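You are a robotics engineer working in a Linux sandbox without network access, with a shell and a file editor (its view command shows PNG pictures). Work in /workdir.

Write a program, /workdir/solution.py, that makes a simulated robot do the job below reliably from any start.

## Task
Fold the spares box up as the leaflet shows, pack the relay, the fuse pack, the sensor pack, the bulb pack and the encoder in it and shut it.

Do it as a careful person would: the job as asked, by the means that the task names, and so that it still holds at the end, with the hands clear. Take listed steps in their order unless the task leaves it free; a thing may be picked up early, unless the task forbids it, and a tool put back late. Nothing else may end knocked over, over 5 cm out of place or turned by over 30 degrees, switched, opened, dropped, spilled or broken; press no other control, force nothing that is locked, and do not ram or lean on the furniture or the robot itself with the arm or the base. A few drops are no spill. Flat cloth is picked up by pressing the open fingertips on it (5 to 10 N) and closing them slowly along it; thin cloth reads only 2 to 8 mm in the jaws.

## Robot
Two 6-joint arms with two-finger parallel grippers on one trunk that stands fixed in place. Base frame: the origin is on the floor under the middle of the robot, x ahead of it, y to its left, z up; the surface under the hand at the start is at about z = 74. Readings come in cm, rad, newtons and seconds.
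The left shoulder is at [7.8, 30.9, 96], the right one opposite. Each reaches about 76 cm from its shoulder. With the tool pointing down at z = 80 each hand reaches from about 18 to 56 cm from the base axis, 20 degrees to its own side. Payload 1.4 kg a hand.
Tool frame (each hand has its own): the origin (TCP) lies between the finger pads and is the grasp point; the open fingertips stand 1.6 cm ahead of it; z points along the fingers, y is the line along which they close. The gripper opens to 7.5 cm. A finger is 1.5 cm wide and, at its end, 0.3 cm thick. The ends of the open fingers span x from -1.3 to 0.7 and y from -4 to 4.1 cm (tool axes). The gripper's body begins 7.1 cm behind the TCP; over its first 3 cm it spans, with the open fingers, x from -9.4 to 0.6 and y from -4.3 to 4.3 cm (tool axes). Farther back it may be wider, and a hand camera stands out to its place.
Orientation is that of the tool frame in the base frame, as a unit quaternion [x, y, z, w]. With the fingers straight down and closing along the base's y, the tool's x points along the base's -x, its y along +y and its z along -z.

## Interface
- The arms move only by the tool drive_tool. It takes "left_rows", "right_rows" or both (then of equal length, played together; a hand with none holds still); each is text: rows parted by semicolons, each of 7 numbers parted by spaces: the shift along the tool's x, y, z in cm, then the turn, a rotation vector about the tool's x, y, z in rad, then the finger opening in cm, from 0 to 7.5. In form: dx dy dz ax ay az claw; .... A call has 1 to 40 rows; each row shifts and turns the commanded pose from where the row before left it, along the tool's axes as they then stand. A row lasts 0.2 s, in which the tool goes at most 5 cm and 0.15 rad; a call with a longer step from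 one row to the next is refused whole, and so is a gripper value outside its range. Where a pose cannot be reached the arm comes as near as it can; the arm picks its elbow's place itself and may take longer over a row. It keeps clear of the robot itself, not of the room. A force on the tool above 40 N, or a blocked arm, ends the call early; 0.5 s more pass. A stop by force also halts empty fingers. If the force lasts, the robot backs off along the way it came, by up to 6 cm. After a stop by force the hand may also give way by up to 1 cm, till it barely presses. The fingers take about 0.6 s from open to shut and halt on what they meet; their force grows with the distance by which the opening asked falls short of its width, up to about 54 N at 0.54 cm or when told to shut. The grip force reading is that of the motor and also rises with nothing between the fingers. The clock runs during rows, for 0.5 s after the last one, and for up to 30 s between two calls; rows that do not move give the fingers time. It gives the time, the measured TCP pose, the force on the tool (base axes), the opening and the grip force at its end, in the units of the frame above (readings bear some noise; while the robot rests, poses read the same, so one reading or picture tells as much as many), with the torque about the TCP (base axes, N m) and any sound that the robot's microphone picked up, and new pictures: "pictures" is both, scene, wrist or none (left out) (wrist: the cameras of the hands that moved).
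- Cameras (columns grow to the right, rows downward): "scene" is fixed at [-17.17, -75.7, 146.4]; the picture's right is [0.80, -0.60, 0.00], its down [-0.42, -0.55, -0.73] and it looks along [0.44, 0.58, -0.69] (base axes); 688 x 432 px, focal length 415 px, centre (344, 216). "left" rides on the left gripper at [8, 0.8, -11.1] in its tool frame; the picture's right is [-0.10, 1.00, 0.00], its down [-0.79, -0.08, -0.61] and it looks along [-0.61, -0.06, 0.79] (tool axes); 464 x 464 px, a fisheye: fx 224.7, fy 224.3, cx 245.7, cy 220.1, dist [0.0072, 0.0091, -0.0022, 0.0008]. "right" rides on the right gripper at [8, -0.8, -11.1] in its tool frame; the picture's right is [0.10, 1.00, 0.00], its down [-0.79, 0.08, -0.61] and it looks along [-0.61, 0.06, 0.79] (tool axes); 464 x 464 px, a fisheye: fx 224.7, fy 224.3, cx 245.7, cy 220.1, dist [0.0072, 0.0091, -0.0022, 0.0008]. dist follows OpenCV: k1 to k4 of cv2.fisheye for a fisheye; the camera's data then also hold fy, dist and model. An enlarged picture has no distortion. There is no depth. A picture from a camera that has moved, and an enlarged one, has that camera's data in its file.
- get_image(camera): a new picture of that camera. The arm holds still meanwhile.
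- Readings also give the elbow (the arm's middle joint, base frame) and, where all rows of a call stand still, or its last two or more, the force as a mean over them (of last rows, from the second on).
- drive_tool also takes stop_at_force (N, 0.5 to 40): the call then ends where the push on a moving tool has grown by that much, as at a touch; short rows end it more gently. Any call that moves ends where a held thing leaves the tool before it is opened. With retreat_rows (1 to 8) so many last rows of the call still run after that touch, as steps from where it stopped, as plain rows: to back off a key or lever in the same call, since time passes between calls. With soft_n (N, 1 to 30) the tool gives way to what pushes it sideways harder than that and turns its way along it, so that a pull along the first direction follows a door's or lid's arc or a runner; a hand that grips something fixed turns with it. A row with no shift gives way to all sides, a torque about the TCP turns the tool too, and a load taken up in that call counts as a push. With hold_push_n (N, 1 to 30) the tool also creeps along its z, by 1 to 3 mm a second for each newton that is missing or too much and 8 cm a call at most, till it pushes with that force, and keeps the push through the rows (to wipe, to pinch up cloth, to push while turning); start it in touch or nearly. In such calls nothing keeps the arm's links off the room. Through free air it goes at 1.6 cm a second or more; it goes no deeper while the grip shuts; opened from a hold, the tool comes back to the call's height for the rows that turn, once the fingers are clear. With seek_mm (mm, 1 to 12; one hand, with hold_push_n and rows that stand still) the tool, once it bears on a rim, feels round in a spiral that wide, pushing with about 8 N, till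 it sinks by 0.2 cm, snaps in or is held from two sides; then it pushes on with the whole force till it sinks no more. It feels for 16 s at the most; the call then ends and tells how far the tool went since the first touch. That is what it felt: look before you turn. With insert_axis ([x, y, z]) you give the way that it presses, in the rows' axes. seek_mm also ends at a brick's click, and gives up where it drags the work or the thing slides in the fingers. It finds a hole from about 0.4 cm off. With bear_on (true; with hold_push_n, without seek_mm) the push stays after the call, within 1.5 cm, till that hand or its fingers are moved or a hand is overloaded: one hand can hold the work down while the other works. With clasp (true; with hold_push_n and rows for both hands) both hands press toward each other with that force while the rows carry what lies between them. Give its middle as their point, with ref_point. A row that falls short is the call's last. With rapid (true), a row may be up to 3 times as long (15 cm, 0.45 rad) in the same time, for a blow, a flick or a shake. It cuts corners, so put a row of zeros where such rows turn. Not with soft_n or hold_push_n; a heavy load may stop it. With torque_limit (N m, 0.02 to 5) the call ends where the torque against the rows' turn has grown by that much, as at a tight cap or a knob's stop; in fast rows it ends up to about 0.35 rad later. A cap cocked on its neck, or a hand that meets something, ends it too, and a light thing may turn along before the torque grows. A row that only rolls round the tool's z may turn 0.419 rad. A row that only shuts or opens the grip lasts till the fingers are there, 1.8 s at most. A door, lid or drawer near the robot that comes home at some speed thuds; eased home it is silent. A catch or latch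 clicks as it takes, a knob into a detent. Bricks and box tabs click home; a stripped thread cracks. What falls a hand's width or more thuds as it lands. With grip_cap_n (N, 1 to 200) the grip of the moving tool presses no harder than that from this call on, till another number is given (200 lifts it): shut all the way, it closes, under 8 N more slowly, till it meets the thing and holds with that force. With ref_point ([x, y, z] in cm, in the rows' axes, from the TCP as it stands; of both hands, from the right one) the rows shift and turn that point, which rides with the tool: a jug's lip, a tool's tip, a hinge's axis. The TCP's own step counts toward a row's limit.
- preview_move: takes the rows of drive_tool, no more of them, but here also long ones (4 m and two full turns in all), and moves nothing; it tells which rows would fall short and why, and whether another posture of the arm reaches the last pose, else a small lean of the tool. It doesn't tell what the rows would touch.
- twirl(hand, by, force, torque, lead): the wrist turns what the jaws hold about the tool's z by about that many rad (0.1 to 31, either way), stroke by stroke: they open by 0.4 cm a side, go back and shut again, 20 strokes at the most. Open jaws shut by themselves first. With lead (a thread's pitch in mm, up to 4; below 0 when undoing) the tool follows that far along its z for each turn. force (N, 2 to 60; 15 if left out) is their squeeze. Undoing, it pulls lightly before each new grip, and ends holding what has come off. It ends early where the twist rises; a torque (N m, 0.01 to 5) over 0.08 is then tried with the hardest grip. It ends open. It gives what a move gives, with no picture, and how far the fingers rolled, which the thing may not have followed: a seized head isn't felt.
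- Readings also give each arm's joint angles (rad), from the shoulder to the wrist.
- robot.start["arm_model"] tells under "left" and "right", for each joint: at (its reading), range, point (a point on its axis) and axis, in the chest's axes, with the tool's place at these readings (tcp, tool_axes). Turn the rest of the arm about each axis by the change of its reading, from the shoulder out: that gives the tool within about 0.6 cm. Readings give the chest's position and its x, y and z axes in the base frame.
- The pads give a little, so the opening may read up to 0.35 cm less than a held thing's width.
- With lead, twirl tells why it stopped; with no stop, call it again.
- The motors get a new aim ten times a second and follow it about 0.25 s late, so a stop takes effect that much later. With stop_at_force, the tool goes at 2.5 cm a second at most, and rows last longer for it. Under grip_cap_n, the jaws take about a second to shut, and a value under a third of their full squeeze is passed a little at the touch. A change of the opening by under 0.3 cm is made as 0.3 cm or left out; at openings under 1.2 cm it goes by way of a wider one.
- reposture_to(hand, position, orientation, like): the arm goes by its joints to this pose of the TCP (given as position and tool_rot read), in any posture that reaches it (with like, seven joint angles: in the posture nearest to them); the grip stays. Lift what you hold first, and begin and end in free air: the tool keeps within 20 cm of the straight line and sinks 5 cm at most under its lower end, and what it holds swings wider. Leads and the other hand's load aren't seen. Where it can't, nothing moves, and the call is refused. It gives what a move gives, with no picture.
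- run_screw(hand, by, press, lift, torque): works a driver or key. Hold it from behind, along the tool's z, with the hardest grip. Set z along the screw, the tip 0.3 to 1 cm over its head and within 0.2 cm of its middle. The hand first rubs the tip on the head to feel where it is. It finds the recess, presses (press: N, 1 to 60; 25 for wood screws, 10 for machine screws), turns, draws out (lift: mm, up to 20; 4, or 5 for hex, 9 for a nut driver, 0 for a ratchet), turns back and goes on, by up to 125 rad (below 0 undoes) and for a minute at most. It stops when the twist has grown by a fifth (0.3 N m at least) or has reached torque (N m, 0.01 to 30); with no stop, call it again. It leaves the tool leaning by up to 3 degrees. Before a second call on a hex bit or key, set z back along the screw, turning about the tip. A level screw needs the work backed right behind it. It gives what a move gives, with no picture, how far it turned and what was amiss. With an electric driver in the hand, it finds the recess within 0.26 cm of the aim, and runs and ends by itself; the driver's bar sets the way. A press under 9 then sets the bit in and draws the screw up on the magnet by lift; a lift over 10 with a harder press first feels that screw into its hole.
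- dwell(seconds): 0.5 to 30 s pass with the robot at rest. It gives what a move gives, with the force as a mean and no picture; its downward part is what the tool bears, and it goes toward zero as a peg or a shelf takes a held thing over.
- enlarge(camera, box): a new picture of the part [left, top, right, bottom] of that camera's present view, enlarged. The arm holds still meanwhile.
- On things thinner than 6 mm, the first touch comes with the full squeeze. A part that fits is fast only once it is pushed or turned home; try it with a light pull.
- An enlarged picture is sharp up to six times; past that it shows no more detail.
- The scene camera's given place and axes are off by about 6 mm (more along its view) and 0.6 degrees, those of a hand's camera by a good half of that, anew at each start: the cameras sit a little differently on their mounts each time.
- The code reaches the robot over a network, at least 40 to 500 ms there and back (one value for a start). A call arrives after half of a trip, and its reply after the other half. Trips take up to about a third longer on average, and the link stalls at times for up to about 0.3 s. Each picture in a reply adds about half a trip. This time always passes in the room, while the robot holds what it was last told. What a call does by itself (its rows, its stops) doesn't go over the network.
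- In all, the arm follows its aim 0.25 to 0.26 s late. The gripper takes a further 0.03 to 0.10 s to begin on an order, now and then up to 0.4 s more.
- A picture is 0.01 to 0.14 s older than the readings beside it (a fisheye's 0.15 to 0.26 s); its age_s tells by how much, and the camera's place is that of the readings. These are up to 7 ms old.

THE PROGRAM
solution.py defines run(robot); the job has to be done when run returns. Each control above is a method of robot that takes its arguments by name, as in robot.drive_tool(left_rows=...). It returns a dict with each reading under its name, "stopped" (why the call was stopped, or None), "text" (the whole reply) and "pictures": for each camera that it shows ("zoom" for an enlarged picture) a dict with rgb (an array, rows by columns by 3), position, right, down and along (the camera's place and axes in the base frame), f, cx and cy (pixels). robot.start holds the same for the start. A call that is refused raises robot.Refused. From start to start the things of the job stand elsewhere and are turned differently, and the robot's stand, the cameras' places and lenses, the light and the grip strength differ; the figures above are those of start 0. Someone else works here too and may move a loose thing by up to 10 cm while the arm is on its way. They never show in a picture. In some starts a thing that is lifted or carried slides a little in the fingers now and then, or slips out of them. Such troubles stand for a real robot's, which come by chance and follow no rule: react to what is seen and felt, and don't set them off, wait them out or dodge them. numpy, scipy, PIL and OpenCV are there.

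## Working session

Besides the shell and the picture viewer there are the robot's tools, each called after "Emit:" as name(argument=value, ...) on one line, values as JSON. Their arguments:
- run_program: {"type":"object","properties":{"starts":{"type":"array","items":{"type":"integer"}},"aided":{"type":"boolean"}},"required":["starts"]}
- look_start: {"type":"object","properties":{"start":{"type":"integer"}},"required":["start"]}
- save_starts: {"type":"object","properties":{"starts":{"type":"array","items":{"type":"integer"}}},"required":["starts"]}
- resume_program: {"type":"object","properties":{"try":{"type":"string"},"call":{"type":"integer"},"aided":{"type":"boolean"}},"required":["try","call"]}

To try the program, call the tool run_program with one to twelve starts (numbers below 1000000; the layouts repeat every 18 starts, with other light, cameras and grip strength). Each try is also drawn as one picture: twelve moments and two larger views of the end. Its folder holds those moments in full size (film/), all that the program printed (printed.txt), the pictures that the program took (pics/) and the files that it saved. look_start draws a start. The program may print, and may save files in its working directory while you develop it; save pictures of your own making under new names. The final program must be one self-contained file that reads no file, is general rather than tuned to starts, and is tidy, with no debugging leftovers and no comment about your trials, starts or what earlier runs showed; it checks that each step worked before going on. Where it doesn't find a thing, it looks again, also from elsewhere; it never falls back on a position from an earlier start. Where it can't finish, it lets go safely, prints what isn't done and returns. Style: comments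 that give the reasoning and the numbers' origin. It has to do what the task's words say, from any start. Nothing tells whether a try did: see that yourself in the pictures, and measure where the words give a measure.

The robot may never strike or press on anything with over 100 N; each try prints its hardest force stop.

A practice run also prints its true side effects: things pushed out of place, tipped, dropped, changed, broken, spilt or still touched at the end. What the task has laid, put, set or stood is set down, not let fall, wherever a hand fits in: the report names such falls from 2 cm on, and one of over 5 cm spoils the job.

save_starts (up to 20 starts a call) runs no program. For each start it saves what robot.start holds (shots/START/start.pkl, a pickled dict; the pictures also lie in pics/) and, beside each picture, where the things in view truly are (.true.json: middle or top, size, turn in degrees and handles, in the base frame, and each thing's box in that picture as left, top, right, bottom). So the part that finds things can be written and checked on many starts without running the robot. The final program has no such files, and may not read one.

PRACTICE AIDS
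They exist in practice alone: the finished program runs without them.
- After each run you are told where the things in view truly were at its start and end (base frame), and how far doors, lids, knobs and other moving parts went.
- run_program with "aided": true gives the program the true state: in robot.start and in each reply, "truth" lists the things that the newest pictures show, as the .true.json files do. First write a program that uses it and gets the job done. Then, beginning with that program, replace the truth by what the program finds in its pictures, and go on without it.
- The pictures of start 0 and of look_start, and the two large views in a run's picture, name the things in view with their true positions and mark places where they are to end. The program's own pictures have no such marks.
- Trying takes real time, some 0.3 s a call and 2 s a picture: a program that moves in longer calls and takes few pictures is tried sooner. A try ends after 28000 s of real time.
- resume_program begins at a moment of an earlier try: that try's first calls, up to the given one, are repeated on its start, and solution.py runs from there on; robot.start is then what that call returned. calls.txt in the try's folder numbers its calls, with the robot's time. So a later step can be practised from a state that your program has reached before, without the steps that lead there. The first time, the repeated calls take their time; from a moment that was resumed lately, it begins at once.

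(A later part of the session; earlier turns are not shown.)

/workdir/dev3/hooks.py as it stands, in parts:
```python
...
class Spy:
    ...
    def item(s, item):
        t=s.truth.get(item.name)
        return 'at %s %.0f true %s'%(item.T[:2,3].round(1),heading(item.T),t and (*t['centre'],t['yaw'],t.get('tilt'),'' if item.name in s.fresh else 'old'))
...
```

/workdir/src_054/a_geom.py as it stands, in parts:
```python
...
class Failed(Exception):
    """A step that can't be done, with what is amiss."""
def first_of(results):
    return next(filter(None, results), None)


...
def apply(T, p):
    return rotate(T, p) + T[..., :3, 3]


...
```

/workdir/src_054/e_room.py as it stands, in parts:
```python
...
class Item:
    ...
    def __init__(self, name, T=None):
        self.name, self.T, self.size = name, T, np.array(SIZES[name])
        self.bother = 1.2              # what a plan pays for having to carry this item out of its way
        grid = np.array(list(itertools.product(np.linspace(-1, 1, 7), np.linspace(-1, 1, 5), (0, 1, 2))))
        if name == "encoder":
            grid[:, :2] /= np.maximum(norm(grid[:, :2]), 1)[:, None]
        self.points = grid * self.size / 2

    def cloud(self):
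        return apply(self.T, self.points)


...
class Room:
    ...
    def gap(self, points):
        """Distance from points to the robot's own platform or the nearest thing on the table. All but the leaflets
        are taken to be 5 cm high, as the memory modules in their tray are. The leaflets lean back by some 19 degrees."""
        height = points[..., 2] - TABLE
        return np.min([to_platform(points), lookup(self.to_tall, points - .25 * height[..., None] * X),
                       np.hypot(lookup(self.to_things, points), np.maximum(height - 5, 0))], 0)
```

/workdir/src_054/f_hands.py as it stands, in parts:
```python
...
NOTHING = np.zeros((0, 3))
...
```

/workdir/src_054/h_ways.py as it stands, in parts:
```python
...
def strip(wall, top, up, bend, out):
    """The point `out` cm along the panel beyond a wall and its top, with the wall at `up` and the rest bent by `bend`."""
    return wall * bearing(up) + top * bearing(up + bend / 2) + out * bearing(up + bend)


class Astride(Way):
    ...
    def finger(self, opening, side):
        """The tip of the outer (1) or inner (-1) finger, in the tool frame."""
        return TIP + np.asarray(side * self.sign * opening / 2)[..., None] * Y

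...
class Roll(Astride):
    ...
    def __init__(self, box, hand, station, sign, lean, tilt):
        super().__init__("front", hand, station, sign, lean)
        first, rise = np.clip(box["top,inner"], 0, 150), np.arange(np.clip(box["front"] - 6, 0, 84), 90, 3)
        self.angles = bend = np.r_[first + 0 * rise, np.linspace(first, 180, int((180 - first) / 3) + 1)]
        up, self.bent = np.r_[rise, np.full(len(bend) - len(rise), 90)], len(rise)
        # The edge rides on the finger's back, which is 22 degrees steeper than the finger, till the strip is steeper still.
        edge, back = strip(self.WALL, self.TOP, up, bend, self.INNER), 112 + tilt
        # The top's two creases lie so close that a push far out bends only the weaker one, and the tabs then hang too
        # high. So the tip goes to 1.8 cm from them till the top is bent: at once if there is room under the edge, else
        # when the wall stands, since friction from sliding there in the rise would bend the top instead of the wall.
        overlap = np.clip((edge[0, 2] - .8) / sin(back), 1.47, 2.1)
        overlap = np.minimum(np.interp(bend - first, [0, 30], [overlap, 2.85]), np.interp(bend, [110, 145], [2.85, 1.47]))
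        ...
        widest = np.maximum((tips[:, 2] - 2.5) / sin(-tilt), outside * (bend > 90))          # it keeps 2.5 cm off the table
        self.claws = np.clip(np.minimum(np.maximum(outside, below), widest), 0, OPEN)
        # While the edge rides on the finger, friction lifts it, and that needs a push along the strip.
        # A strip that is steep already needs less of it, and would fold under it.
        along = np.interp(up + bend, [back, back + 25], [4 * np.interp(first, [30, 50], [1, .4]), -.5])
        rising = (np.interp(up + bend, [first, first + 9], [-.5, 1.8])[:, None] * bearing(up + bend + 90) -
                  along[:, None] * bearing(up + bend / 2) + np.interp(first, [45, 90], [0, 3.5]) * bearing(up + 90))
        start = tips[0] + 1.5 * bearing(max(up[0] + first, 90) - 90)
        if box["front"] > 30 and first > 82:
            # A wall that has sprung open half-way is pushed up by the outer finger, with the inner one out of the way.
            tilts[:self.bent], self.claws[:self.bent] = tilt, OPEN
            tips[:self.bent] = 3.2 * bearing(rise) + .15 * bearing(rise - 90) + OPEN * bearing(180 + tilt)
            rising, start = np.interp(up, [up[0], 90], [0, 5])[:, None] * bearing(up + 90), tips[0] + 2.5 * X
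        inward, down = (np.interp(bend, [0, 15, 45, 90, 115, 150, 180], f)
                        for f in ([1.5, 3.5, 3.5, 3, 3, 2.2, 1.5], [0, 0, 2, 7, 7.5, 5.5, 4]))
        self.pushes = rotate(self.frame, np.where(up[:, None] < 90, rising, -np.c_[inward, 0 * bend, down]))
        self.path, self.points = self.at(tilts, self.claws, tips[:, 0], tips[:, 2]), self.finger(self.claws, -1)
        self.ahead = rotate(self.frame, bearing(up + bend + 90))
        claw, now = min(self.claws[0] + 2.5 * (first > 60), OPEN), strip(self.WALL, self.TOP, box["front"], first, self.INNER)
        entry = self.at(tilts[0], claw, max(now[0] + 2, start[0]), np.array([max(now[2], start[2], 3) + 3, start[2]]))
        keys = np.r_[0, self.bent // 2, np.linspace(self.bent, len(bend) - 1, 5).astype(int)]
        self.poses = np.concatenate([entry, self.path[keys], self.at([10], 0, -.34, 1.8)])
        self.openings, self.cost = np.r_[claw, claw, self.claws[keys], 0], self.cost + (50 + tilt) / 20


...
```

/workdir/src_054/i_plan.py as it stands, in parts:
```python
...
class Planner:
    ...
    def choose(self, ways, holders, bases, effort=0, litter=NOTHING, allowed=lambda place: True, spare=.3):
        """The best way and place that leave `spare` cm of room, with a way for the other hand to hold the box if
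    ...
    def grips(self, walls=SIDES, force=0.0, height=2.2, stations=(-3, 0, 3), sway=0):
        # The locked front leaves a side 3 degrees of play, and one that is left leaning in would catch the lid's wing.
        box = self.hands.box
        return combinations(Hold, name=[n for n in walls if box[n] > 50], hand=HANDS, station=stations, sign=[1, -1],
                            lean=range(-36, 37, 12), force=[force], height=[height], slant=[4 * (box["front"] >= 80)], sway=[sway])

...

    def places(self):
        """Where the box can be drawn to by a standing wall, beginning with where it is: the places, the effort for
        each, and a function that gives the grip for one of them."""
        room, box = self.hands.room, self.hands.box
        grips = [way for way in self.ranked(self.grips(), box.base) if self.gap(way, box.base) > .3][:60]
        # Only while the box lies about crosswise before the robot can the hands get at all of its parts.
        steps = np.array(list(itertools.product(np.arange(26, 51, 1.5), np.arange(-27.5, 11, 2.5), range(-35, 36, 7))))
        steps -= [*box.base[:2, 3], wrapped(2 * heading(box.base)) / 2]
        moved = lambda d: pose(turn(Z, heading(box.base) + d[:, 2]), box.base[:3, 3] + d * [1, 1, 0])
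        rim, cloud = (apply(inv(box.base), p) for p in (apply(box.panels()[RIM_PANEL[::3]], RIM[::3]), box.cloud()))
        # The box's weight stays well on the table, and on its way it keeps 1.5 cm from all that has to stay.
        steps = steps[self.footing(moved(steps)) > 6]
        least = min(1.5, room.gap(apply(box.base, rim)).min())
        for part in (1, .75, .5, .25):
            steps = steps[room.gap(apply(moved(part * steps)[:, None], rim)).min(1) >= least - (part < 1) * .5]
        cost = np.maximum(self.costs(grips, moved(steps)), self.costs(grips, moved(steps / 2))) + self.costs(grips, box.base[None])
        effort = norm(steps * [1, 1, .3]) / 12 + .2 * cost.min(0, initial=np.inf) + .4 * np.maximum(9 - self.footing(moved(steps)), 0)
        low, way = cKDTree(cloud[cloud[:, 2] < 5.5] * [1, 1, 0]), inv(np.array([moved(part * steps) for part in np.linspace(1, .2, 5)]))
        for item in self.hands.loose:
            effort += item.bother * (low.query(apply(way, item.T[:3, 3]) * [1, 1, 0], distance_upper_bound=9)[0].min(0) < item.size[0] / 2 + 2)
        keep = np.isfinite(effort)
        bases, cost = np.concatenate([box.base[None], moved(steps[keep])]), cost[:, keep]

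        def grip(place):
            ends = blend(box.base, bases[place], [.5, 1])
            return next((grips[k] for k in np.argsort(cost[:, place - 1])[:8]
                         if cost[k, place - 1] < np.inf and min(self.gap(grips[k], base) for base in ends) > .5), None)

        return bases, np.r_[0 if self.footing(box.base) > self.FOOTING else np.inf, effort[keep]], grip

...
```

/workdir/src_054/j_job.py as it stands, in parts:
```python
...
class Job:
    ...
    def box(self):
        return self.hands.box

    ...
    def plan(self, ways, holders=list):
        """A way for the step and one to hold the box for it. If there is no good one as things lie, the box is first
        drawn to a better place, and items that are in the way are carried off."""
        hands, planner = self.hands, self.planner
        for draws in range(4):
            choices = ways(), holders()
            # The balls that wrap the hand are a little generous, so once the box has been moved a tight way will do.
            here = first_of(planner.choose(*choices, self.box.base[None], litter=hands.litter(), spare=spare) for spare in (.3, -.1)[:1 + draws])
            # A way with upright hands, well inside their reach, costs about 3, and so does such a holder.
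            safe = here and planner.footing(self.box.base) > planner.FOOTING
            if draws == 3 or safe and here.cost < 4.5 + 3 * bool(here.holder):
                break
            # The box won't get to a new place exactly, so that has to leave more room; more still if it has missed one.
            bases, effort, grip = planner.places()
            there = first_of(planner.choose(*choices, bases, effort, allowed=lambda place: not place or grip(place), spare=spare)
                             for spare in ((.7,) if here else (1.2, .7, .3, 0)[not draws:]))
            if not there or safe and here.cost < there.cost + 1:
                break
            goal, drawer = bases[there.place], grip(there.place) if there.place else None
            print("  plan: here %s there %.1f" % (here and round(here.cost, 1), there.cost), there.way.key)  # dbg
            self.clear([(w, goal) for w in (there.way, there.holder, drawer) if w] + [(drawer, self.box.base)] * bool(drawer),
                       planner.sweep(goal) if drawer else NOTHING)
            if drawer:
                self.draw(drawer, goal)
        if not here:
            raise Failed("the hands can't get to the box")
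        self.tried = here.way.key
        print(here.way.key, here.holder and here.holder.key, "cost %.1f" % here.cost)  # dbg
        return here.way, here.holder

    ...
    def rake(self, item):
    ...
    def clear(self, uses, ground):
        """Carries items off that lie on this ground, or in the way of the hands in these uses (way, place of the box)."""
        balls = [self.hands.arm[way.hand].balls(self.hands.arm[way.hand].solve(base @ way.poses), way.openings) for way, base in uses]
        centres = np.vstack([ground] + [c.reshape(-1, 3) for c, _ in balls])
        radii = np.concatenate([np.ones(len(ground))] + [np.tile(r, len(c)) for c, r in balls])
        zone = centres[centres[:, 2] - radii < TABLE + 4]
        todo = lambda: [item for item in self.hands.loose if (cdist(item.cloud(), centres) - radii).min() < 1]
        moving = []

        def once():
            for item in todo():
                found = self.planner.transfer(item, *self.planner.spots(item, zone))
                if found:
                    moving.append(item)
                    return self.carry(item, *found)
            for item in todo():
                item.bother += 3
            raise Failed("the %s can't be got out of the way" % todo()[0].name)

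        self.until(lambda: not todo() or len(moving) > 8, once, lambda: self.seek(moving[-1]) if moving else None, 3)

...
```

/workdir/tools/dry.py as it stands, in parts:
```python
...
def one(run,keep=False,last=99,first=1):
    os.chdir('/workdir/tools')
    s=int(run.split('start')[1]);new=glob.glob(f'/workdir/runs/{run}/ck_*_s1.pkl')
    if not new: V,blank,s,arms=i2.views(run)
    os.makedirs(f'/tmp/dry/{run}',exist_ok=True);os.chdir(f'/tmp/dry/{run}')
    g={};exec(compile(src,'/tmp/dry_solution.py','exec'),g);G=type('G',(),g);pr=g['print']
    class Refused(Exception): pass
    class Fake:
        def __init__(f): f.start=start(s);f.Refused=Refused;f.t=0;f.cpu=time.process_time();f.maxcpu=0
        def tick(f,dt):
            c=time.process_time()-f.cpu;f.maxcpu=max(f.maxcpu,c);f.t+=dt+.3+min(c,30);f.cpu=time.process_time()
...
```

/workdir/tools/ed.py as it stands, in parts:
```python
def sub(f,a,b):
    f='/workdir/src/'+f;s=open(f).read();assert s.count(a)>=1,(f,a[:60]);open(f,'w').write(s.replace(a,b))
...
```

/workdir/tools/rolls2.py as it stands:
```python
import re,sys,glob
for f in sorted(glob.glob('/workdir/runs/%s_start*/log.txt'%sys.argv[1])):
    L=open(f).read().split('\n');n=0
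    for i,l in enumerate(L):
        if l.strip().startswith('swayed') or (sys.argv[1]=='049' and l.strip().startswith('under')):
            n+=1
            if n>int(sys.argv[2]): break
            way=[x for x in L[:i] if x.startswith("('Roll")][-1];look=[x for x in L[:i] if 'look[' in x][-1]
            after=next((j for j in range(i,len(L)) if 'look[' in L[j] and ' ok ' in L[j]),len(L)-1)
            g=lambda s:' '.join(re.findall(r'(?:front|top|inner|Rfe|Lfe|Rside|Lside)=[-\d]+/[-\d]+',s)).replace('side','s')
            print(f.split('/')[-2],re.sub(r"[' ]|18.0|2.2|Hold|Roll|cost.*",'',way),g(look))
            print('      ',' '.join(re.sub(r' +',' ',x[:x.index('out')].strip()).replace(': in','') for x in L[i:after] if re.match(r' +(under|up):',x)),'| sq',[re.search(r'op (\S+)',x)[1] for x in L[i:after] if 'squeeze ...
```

View /workdir/pics/a.png

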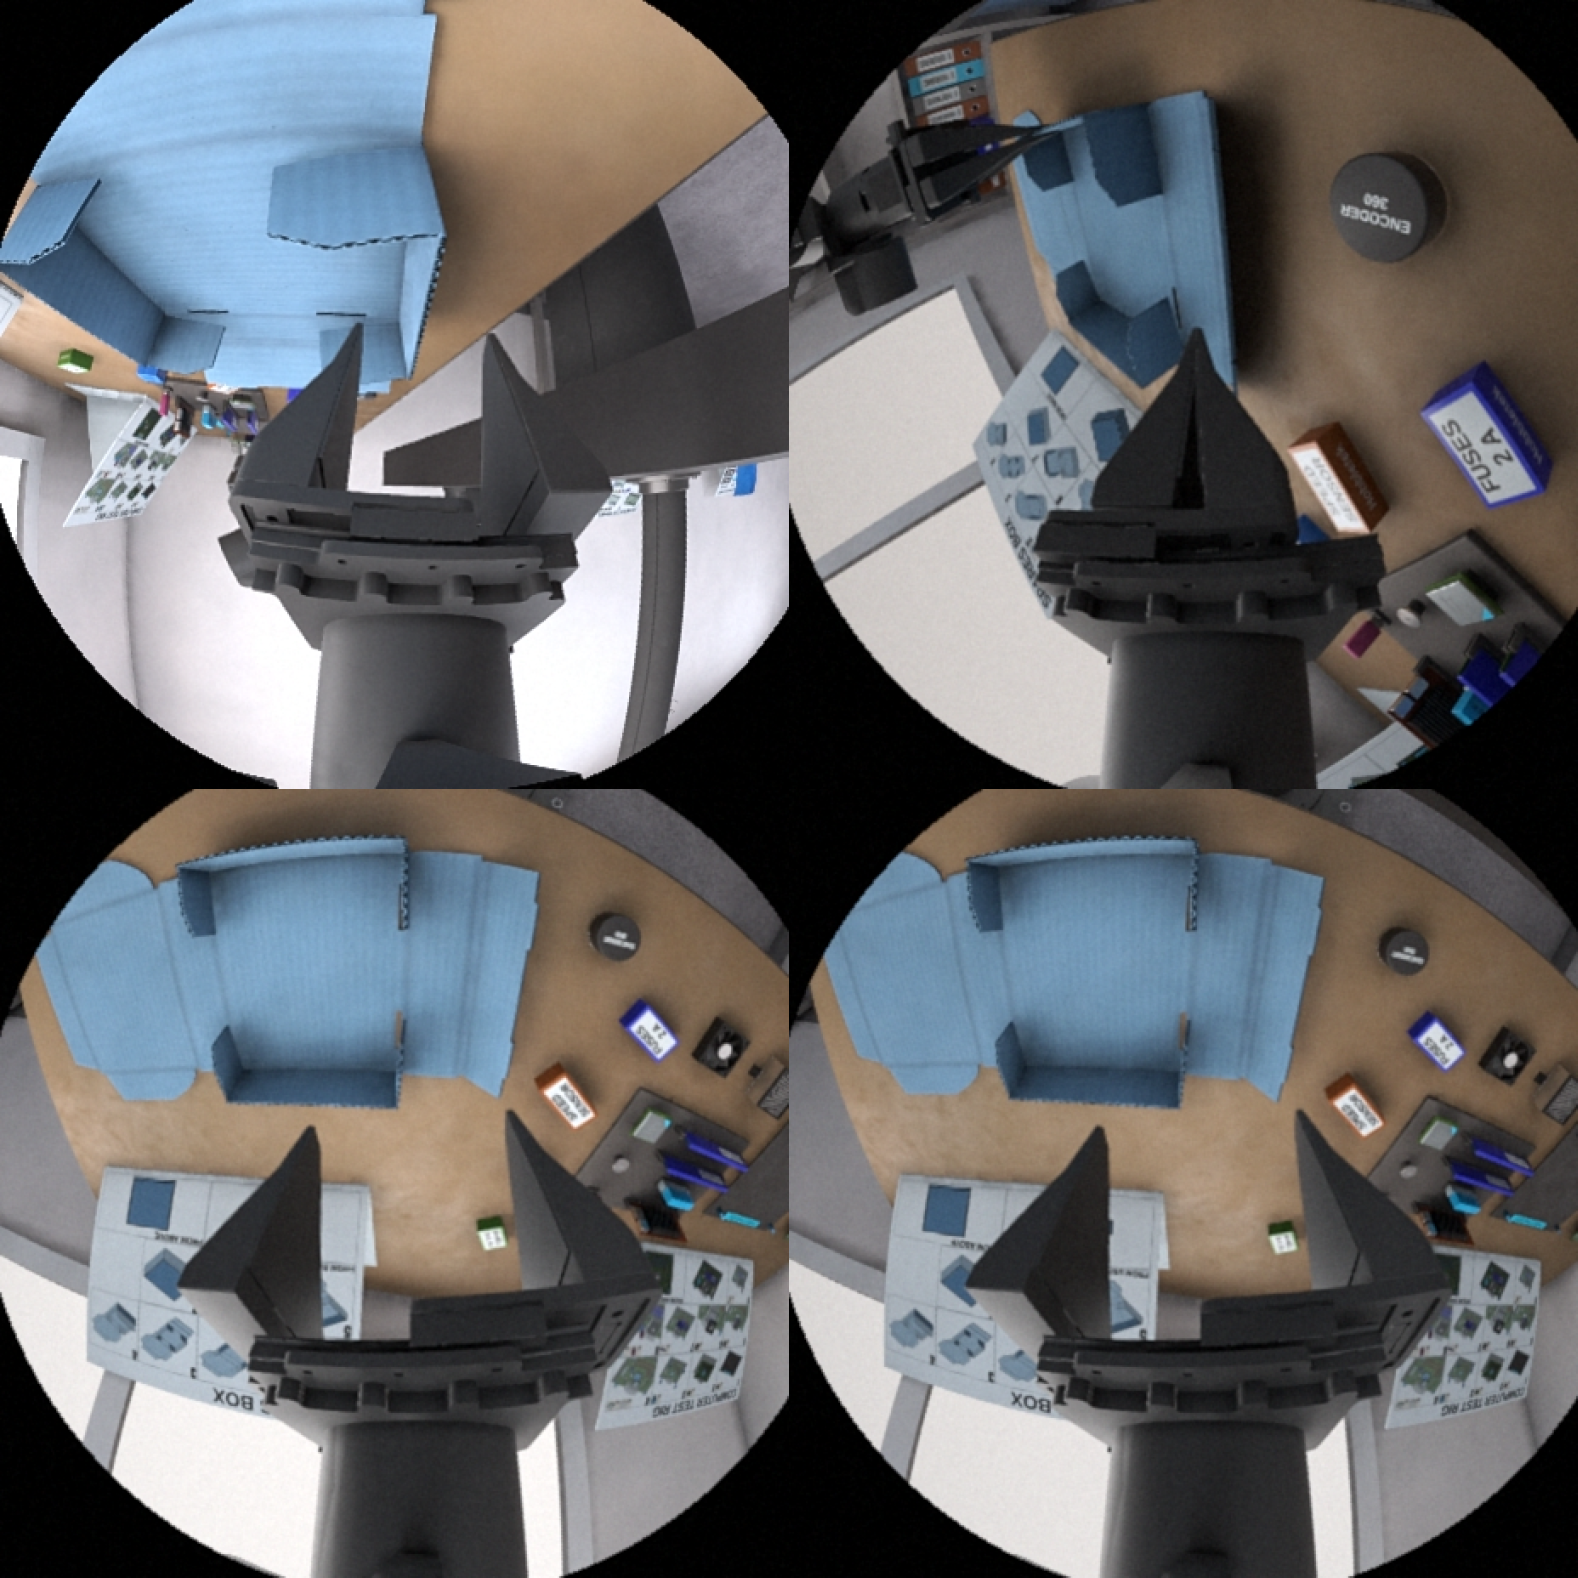

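```bash
cd /workdir/tools && python rolls2.py 054 1 | cut -c1-250; python rolls2.py 053 1 | cut -c1-250
```

```text
054_start19 (,2,-50,left,1,-30)(,leftside,right,3,1,0,,,np.int64(0),11) top=13/24 inner=11/2 Rs=83/82 Rfe=82/82 Ls=87/90 Lfe=84/73
       under [8.59 0.19 1.19] up [ 1.55 -0.27 8.12] up [-1.28 -0.13 8.52] | sq ['1.15', '1.10', '1.28', '1.28', '0.86', '0.97', '0.90'] clicks 0 -> front=92/90 top=90/77 inner=90/102  []
054_start21 (,-2,-50,left,1,-30)(,leftside,right,3,-1,36,,,np.int64(0),11) top=14/19 inner=13/5 Rs=83/82 Rfe=89/90 Ls=88/90 Lfe=90/90
       under [8.44 0.34 0.98] up [ 1.49 -0.09 8.25] up [-1.31 0.27 8.04] | sq ['1.26', '1.21', '1.39', '1.43', '0.88', '0.94', '0.90'] clicks 0 -> front=90/90 top=90/78 inner=90/101  []
054_start22 (,0,-50,left,1,-30)(,leftside,right,3,-1,24,,,np.int64(0),11) front=-4/0 top=18/26 inner=16/5 Rs=83/82 Rfe=81/82 Ls=84/90 Lfe=89/89
       under [7.65 0.67 0.85] up [0.8 0.14 7.39] up [-1.93 0.32 7.07] | sq ['1.12', '1.10', '1.21', '1.44', '0.86', '0.94', '0.90'] clicks 0 -> front=92/90 top=90/78 inner=90/101  []
054_start24 (,2,-50,left,1,0)(,rightside,right,3,1,-36,,,np.int64(0),11) top=17/12 inner=24/28 Rs=84/91 Rfe=88/88 Ls=85/82 Lfe=88/88
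       under [8.05 0.55 1.45] up [1.28 0.75 6.89] up [0.48 0.52 5.3 ] | sq [] clicks 0 -> top=27/22 inner=28/31  ['the front wall does not come u']
054_start25 (,-2,-50,left,1,-30)(,leftside,right,3,-1,36,,,np.int64(0),11) top=12/19 inner=9/2 Rs=84/84 Rfe=92/91 Ls=82/91 Lfe=90/90
       under [8.51 1.07 0.97] up [1.44 0.49 7.92] up [-1.71 0.61 8.38] | sq ['1.15', '1.15', '1.41', '1.60', '1.12', '1.15', '0.90'] clicks 0 -> front=93/90 top=90/77 inner=90/102  []
054_start28 (,-2,-50,left,1,-30)(,leftside,right,3,-1,36,,,np.int64(0),11) top=16/24 inner=9/-0 Rs=83/80 Rfe=87/88 Ls=83/90 Lfe=84/84
       under [8.19 0.49 1.16] up [ 1.3 -0.1 8.42] up [-1.86 0.4 8.34] | sq ['1.33', '1.33', '1.87', '2.30', '1.87', '0.97', '0.90'] clicks 0 -> front=51/52 top=54/49 inner=65/60  ['the front wall springs open']
054_start30 (,-2,-50,left,1,-30)(,leftside,right,3,-1,36,,,np.int64(0),11) top=17/26 inner=12/3 Rs=85/84 Rfe=81/83 Ls=81/89 Lfe=84/84
       under [8.28 0.2 0.97] up [ 1.77 -0.19 7.47] up [-1.37 -0.01 7.59] | sq ['1.12', '1.09', '1.38', '1.51', '0.96', '1.01', '0.91'] clicks 0 -> front=90/90 top=90/79 inner=90/100  []
054_start34 (,2,-50,left,1,-30)(,leftside,right,3,1,0,,,np.int64(0),11) top=16/23 inner=10/4 Rs=85/80 Rfe=85/86 Ls=81/89 Lfe=90/90
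       under [8.3 0.13 1.35] up [1.16 0.02 8.04] up [-1.94 0.1 8.51] | sq ['1.11', '0.89', '0.96', '0.93'] clicks 2 -> front=92/89 top=90/84 inner=90/95  []
054_start35 (,-2,-50,left,1,-30)(,leftside,right,3,-1,36,,,np.int64(0),11) top=16/19 inner=6/2 Rs=83/83 Rfe=89/90 Ls=86/90 Lfe=86/85
       under [8.4 0.55 0.69] up [ 1.69 -0.04 8.42] up [-1.61 0.31 8.5 ] | sq ['1.10', '1.08', '1.31', '1.40', '0.94', '1.01', '0.90'] clicks 0 -> front=90/90 top=90/78 inner=90/101  []
054_start41 (,-2,-50,left,1,-30)(,leftside,right,3,-1,36,,,np.int64(0),11) top=17/22 inner=10/4 Rs=83/84 Rfe=92/91 Ls=86/90 Lfe=87/88
       under [8.18 0.76 0.94] up [1.59 0.18 7.55] up [-1.55 0.51 7.51] | sq ['1.37', '1.38', '2.08', '2.42', '1.80', '0.98', '0.90'] clicks 0 -> front=92/90 top=90/79 inner=90/100  []
054_start45 (,2,-50,left,1,15)(,rightside,right,3,1,-36,,,np.int64(0),11) top=17/23 inner=10/3 Rs=88/90 Rfe=86/87 Ls=81/82 Lfe=89/90
       under [ 8.55 -0.37 0.95] up [1.38 0.15 7.89] up [-1.61 -0.02 8.31] | sq ['1.10', '1.05', '0.94', '0.90'] clicks 2 -> front=91/89 top=90/85 inner=90/94  []
053_start0 (,2,-50,left,1,-30)(,leftside,right,3,-1,24,,,np.int64(0),11) top=13/19 inner=8/1 Rs=83/86 Rfe=95/86 Ls=82/90 Lfe=89/76
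       under [9.06 0.44 0.9 ] up [1.85 0.4 7.73] up [-1.4 0.31 8.19] | sq ['1.10', '1.03', '1.14', '1.14', '0.88', '0.97', '0.90'] clicks 0 -> front=90/90 top=90/78 inner=90/101  []
053_start10 (,-2,-50,left,1,-30)(,leftside,right,3,-1,36,,,np.int64(0),11) top=21/27 inner=10/4 Rs=86/81 Rfe=92/93 Ls=85/90 Lfe=85/84
       under [7.79 0.36 1.02] up [ 1.22 -0.4 8.06] up [-1.91 -0.16 8.01] | sq ['1.16', '1.16', '1.54', '1.78', '0.89', '0.92', '0.89'] clicks 0 -> front=89/90 top=90/79 inner=90/100  []
053_start11 (,2,-50,left,1,-30)(,leftside,right,3,1,0,,,np.int64(0),11) top=13/21 inner=10/3 Rs=82/82 Rfe=84/84 Ls=87/89 Lfe=88/87
       under [8.68 0.15 1.24] up [ 1.15 -0.13 8.47] up [-1.68 0.1 8.9 ] | sq ['1.09', '1.04', '1.20', '1.26', '0.87', '0.98', '0.90'] clicks 0 -> front=92/90 top=90/77 inner=90/102  []
053_start13 (,-2,-50,left,1,-15)(,rightside,right,3,1,-36,,,np.int64(0),11) top=10/18 inner=14/6 Rs=84/90 Rfe=89/90 Ls=87/81 Lfe=86/86
       under [8.72 0.04 1.26] up [1.2 0.08 8.49] up [-1.9 -0.02 9.13] | sq ['1.15', '1.11', '1.37', '1.52', '1.15', '1.22', '0.93'] clicks 0 -> front=89/90 top=90/76 inner=90/103  []
053_start14 (,2,-50,left,1,-30)(,leftside,right,3,-1,24,,,np.int64(0),11) top=15/20 inner=7/2 Rs=82/82 Rfe=84/84 Ls=84/90 Lfe=90/90
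       under [8.77 0.7 1.05] up [1.7 0.41 7.52] up [-1.45 0.25 7.96] | sq ['1.10', '1.06', '1.22', '1.41', '0.95', '0.99', '0.91'] clicks 0 -> front=92/90 top=90/79 inner=90/100  []
053_start15 (,0,-50,left,1,-30)(,leftside,right,3,-1,36,,,np.int64(0),11) top=23/17 inner=23/29 Rs=82/81 Rfe=93/89 Ls=88/89 Lfe=93/91
       under [7.07 0.44 0.87] up [1.46 0.89 5.35] up [-0.75 0.81 5.61] | sq [] clicks 0 -> front=52/53 top=49/31 inner=1/25  ['the inner wall does not go dow']
053_start2 (,2,-50,left,1,0)(,rightside,right,3,1,-36,,,np.int64(0),11) top=18/26 inner=14/4 Rs=88/90 Rfe=97/95 Ls=83/80 Lfe=88/88
       under [ 8.23 -0.05 0.97] up [1.64 0.37 6.93] up [-0.92 0.34 6.88] | sq ['1.22', '1.06', '1.06', '1.06', '1.02', '0.92', '0.92'] clicks 0 -> front=56/52 top=48/30 inner=47/65  ['the front wall springs open']
053_start23 (,-2,-50,left,1,-30)(,leftside,right,3,-1,36,,,np.int64(0),11) top=15/20 inner=7/1 Rs=77/80 Rfe=93/92 Ls=84/89 Lfe=88/86
       under [8.54 0.77 0.08] up [1.77 0.16 7.98] up [-1.84 0.46 7.83] | sq ['1.25', '1.19', '1.39', '1.55', '0.92', '0.92', '0.89'] clicks 0 -> front=89/90 top=90/77 inner=90/102  []
053_start7 (,-2,-50,left,1,-30)(,leftside,right,3,-1,36,,,np.int64(0),11) top=22/29 inner=12/4 Rs=84/85 Rfe=91/90 Ls=87/91 Lfe=87/86
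       under [7.61 0.41 1.01] up [1.18 0. 7.32] up [-1.74 0.23 7.22] | sq ['1.18', '1.18', '1.63', '1.74', '1.44', '1.41', '0.89'] clicks 0 -> front=92/90 top=90/70 inner=90/105  []
053_start8 (,-2,-50,left,1,-30)(,leftside,right,3,-1,36,,,np.int64(0),11) top=19/22 inner=9/6 Rs=80/81 Rfe=94/92 Ls=86/90 Lfe=85/84
       under [8.9 0.64 0.06] up [ 1.77 -0.06 7.34] up [-1.64 0.14 7.35] | sq ['1.16', '1.12', '1.28', '1.56', '0.88', '0.92', '0.90'] clicks 0 -> front=91/90 top=90/78 inner=90/101  []
053_start9 (,-2,-50,left,1,-30)(,leftside,right,3,-1,36,,,np.int64(0),11) top=19/27 inner=11/3 Rs=84/82 Rfe=92/90 Ls=82/90 Lfe=90/89
       under [7.94 0.42 0.88] up [ 1.01 -0.27 8.06] up [-2. 0.18 7.81] | sq ['1.39', '1.39', '2.36', '2.57', '2.11', '0.97', '0.88'] clicks 0 -> front=52/52 top=53/46 inner=47/56  ['the front wall springs open']
```

```bash
cd /workdir/tools && grep -n "bother" ../src/*.py && cat > /tmp/x.py <<'E'
from ed import *
sub('h_ways.py','''        first, rise = np.clip(box["top,inner"], 0, 150), np.arange(np.clip(box["front"] - 6, 0, 84), 90, 3)
''','''        # A strip that is bent far gives by 24 degrees more before the wall rises, and its edge would slip off the finger.
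        rest, rise = np.clip(box["top,inner"], 0, 150), np.arange(np.clip(box["front"] - 6, 0, 84), 90, 3)
        sprung = box["front"] > 30 and rest > 82
        first = rest if sprung else min(rest + np.interp(rest, [28, 42], [0, 24]), 150)
''')
sub('h_ways.py','if box["front"] > 30 and first > 82:','if sprung:')
sub('h_ways.py','strip(self.WALL, self.TOP, box["front"], first, self.INNER)','strip(self.WALL, self.TOP, box["front"], rest, self.INNER)')
sub('e_room.py','''        self.bother = 1.2              # what a plan pays for having to carry this item out of its way
''','''        self.stuck = False             # whether the hands have failed to get it out of the way, so that plans must go round it
''')
sub('i_plan.py','''    def places(self):
''','''    def places(self, litter):
''')
sub('i_plan.py','''if self.gap(way, box.base) > .3][:60]''','''if self.gap(way, box.base, litter) > .3][:60]''')
sub('i_plan.py','''min(self.gap(grips[k], base) for base in ends)''','''min(self.gap(grips[k], base, litter) for base in ends)''')
sub('i_plan.py','''            effort += item.bother * (low.query(apply(way, item.T[:3, 3]) * [1, 1, 0], distance_upper_bound=9)[0].min(0) < item.size[0] / 2 + 2)
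''','''            met = low.query(apply(way, item.T[:3, 3]) * [1, 1, 0], distance_upper_bound=9)[0].min(0) < item.size[0] / 2 + 2
            effort[met] += 20 if item.stuck else 1.2
''')
sub('j_job.py','''            bases, effort, grip = planner.places()
            there = first_of(planner.choose(*choices, bases, effort, allowed=lambda place: not place or grip(place), spare=spare)
''','''            stuck = np.vstack([NOTHING] + [item.cloud() for item in hands.loose if item.stuck])
            bases, effort, grip = planner.places(stuck)
            there = first_of(planner.choose(*choices, bases, effort, stuck, lambda place: not place or grip(place), spare)
''')
sub('j_job.py','''        todo = lambda: [item for item in self.hands.loose if (cdist(item.cloud(), centres) - radii).min() < 1]
        moving = []
''','''        movable, moving = [item for item in self.hands.loose if not item.stuck], []
        todo = lambda: [item for item in movable if (cdist(item.cloud(), centres) - radii).min() < 1]
''')
sub('j_job.py','''            for item in todo():
                item.bother += 3
            raise Failed("the %s can't be got out of the way" % todo()[0].name)
''','''            moving.append(todo()[0])
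            moving[-1].stuck = True
            self.rake(moving[-1])
            moving[-1].stuck = False
''')
E
PYTHONPATH=.:$PYTHONPATH python /tmp/x.py; sed -i "s/s=int(run.split('start')\[1\]);new=/s=int(run.split('start')[1])%18;new=/" dry.py; sed -n '/^def revive/,/^def proceed/p' ../dev3/hooks.py; sed -n '/^def proceed/,$p' ../dev3/hooks.py; cat ../dev3/hooks4.py | tail -3; ls ../runs/054_start24/ck*
```

```text
../src/e_room.py:14:        self.bother = 1.2              # what a plan pays for having to carry this item out of its way
../src/i_plan.py:151:            effort += item.bother * (low.query(apply(way, item.T[:3, 3]) * [1, 1, 0], distance_upper_bound=9)[0].min(0) < item.size[0] / 2 + 2)
../src/j_job.py:581:                item.bother += 3
def revive(c,spy):
    job=build(c[6]);job.hands.robot=spy;job.planner.hands=job.hands;job.tried=(None,)
    return job
def restore(spy):
    st=spy.start; best=None
    for f in sorted(glob.glob('/workdir/runs/*/ck_*_s[0-9].pkl'),reverse=True)[:900]:
        c=pickle.load(open(f,'rb'))
        d=abs(c[1]-st['time_s'])*.01+norm(np.array(c[3])-st['left_joint angles'])+norm(np.array(c[4])-st['right_joint angles'])
        if best is None or d<best[0]: best=(d,f,c)
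    d,f,c=best; print('restored',f,'%.3f'%d)
    job=revive(c,spy);job.hands.now.update(st); spy.n=c[0]; spy.truth={**c[5],**spy.truth}
    return job,int(c[2][1:])
def room_picture(H,name):
    r=H.room;im=np.zeros(GRID.shape,np.uint8);im[r.inland>0]=(160,90,60);im[r.things]=(0,200,0);im[r.to_tall==0]=(255,255,255)
    for P,col in ((H.box.cloud(),(0,200,255)),(H.litter(),(0,0,255))):
        c=np.clip(np.round((P[:,:2]-CORNER)/CELL).astype(int),0,[219,319]);im[c[:,0],c[:,1]]=col
    if name: cv2.imwrite(name,im[::-1,::-1])
    return im[::-1,::-1]
def _tell(s,way,tag):
    H=s.hands;h=way.hand;spy=H.robot;op=H.opening(h)
    M=inv(s.box.base@way.frame)@H.pose(h)
    print('     %s: in'%tag,apply(M,way.finger(op,-1)),'out',apply(M,way.finger(op,1)),'tilt %.1f op %.2f g%.0f'%(atan(M[0,2],-M[2,2]),op,H.now[h+'_gripper_force']),'F',np.round(H.now[h+'_force']).astype(int))
    if way.name=='back' and spy.start.get('truth'):
        H.call('get_image',camera='scene');spy.say()
Job.tell=_tell
_look=Job.look
def look(s,h,ranges={},slack=1.5,rival=None,sure=True):
    before=s.box;spy=s.hands.robot;t0=time.process_time()
    ok=_look(s,h,ranges,slack,rival,sure);H=s.hands;b=s.box;t=spy.angles(False)
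    pickle.dump(dict(pic=dict(H.now['pictures'][h]),T=H.arm[h].camera(H.joints(h)),base=before.base,angles=before.angles,ranges=ranges,slack=slack,rival=rival,truth=t,fresh=spy.angles(),tbase=spy.base(),after=(b.base,b.angles),
        balls=[H.arm[k].balls(H.joints(k),H.opening(k)) for k in HANDS],h=h),open('look_%03d.pkl'%spy.n,'wb'))
    D=inv(before.base)@b.base
    print('  look[%d %.0fs]'%(spy.n,spy.t),h[0],'ok' if ok else 'BAD','d',D[:3,3],'%.1f'%heading(D),'at',b.base[:2,3].round(1),'%.0f'%heading(b.base),'true',spy.base(),' '.join('%s=%.0f/%s'%(ABBR(n),b[n],'%.0f'%t[n]+('' if n in spy.angles() else '?') if n in t else '?') for n in NAMES if abs(b[n])>1 or abs(t.get(n,0))>1),'cpu%.1f'%(time.process_time()-t0))
    return ok
Job.look=look
def begin(robot):
    spy=Spy(robot)
    if robot.start['time_s']>0: return restore(spy)
    return Job(spy),0
def proceed(job,first,last=99):
def proceed(job,first,last=99):
    for k,(name,step) in list(enumerate(job.steps()))[first:last]:
        print('=====',name);t0=time.process_time()
        step()
        if k==0:
            room_picture(job.hands,'room.png')
            for i in job.hands.loose: print('  ',i.name,job.hands.robot.item(i))
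        save(job,'s%d'%(k+1));print('   cpu %.0f'%(time.process_time()-t0))
LAST=99
def run(robot):
    job,k=begin(robot)
    try:
        proceed(job,k,LAST);print('ALL DONE');builtins.print('ALL DONE',job.hands.clicks)
    except Exception as e: print(traceback.format_exc()[-1500:]);builtins.print('FAILED',repr(e))
    try: job.hands.retire()
    except Exception as e: print(traceback.format_exc()[-1500:])
    print('END %.0fs'%job.hands.robot.t)
    try: job.hands.retire()
    except Exception as e: print(traceback.format_exc()[-1500:])
    print('END %.0fs'%job.hands.robot.t)
../runs/054_start24/ck_144_s2.pkl
../runs/054_start24/ck_277_s3.pkl
../runs/054_start24/ck_40_s1.pkl
```

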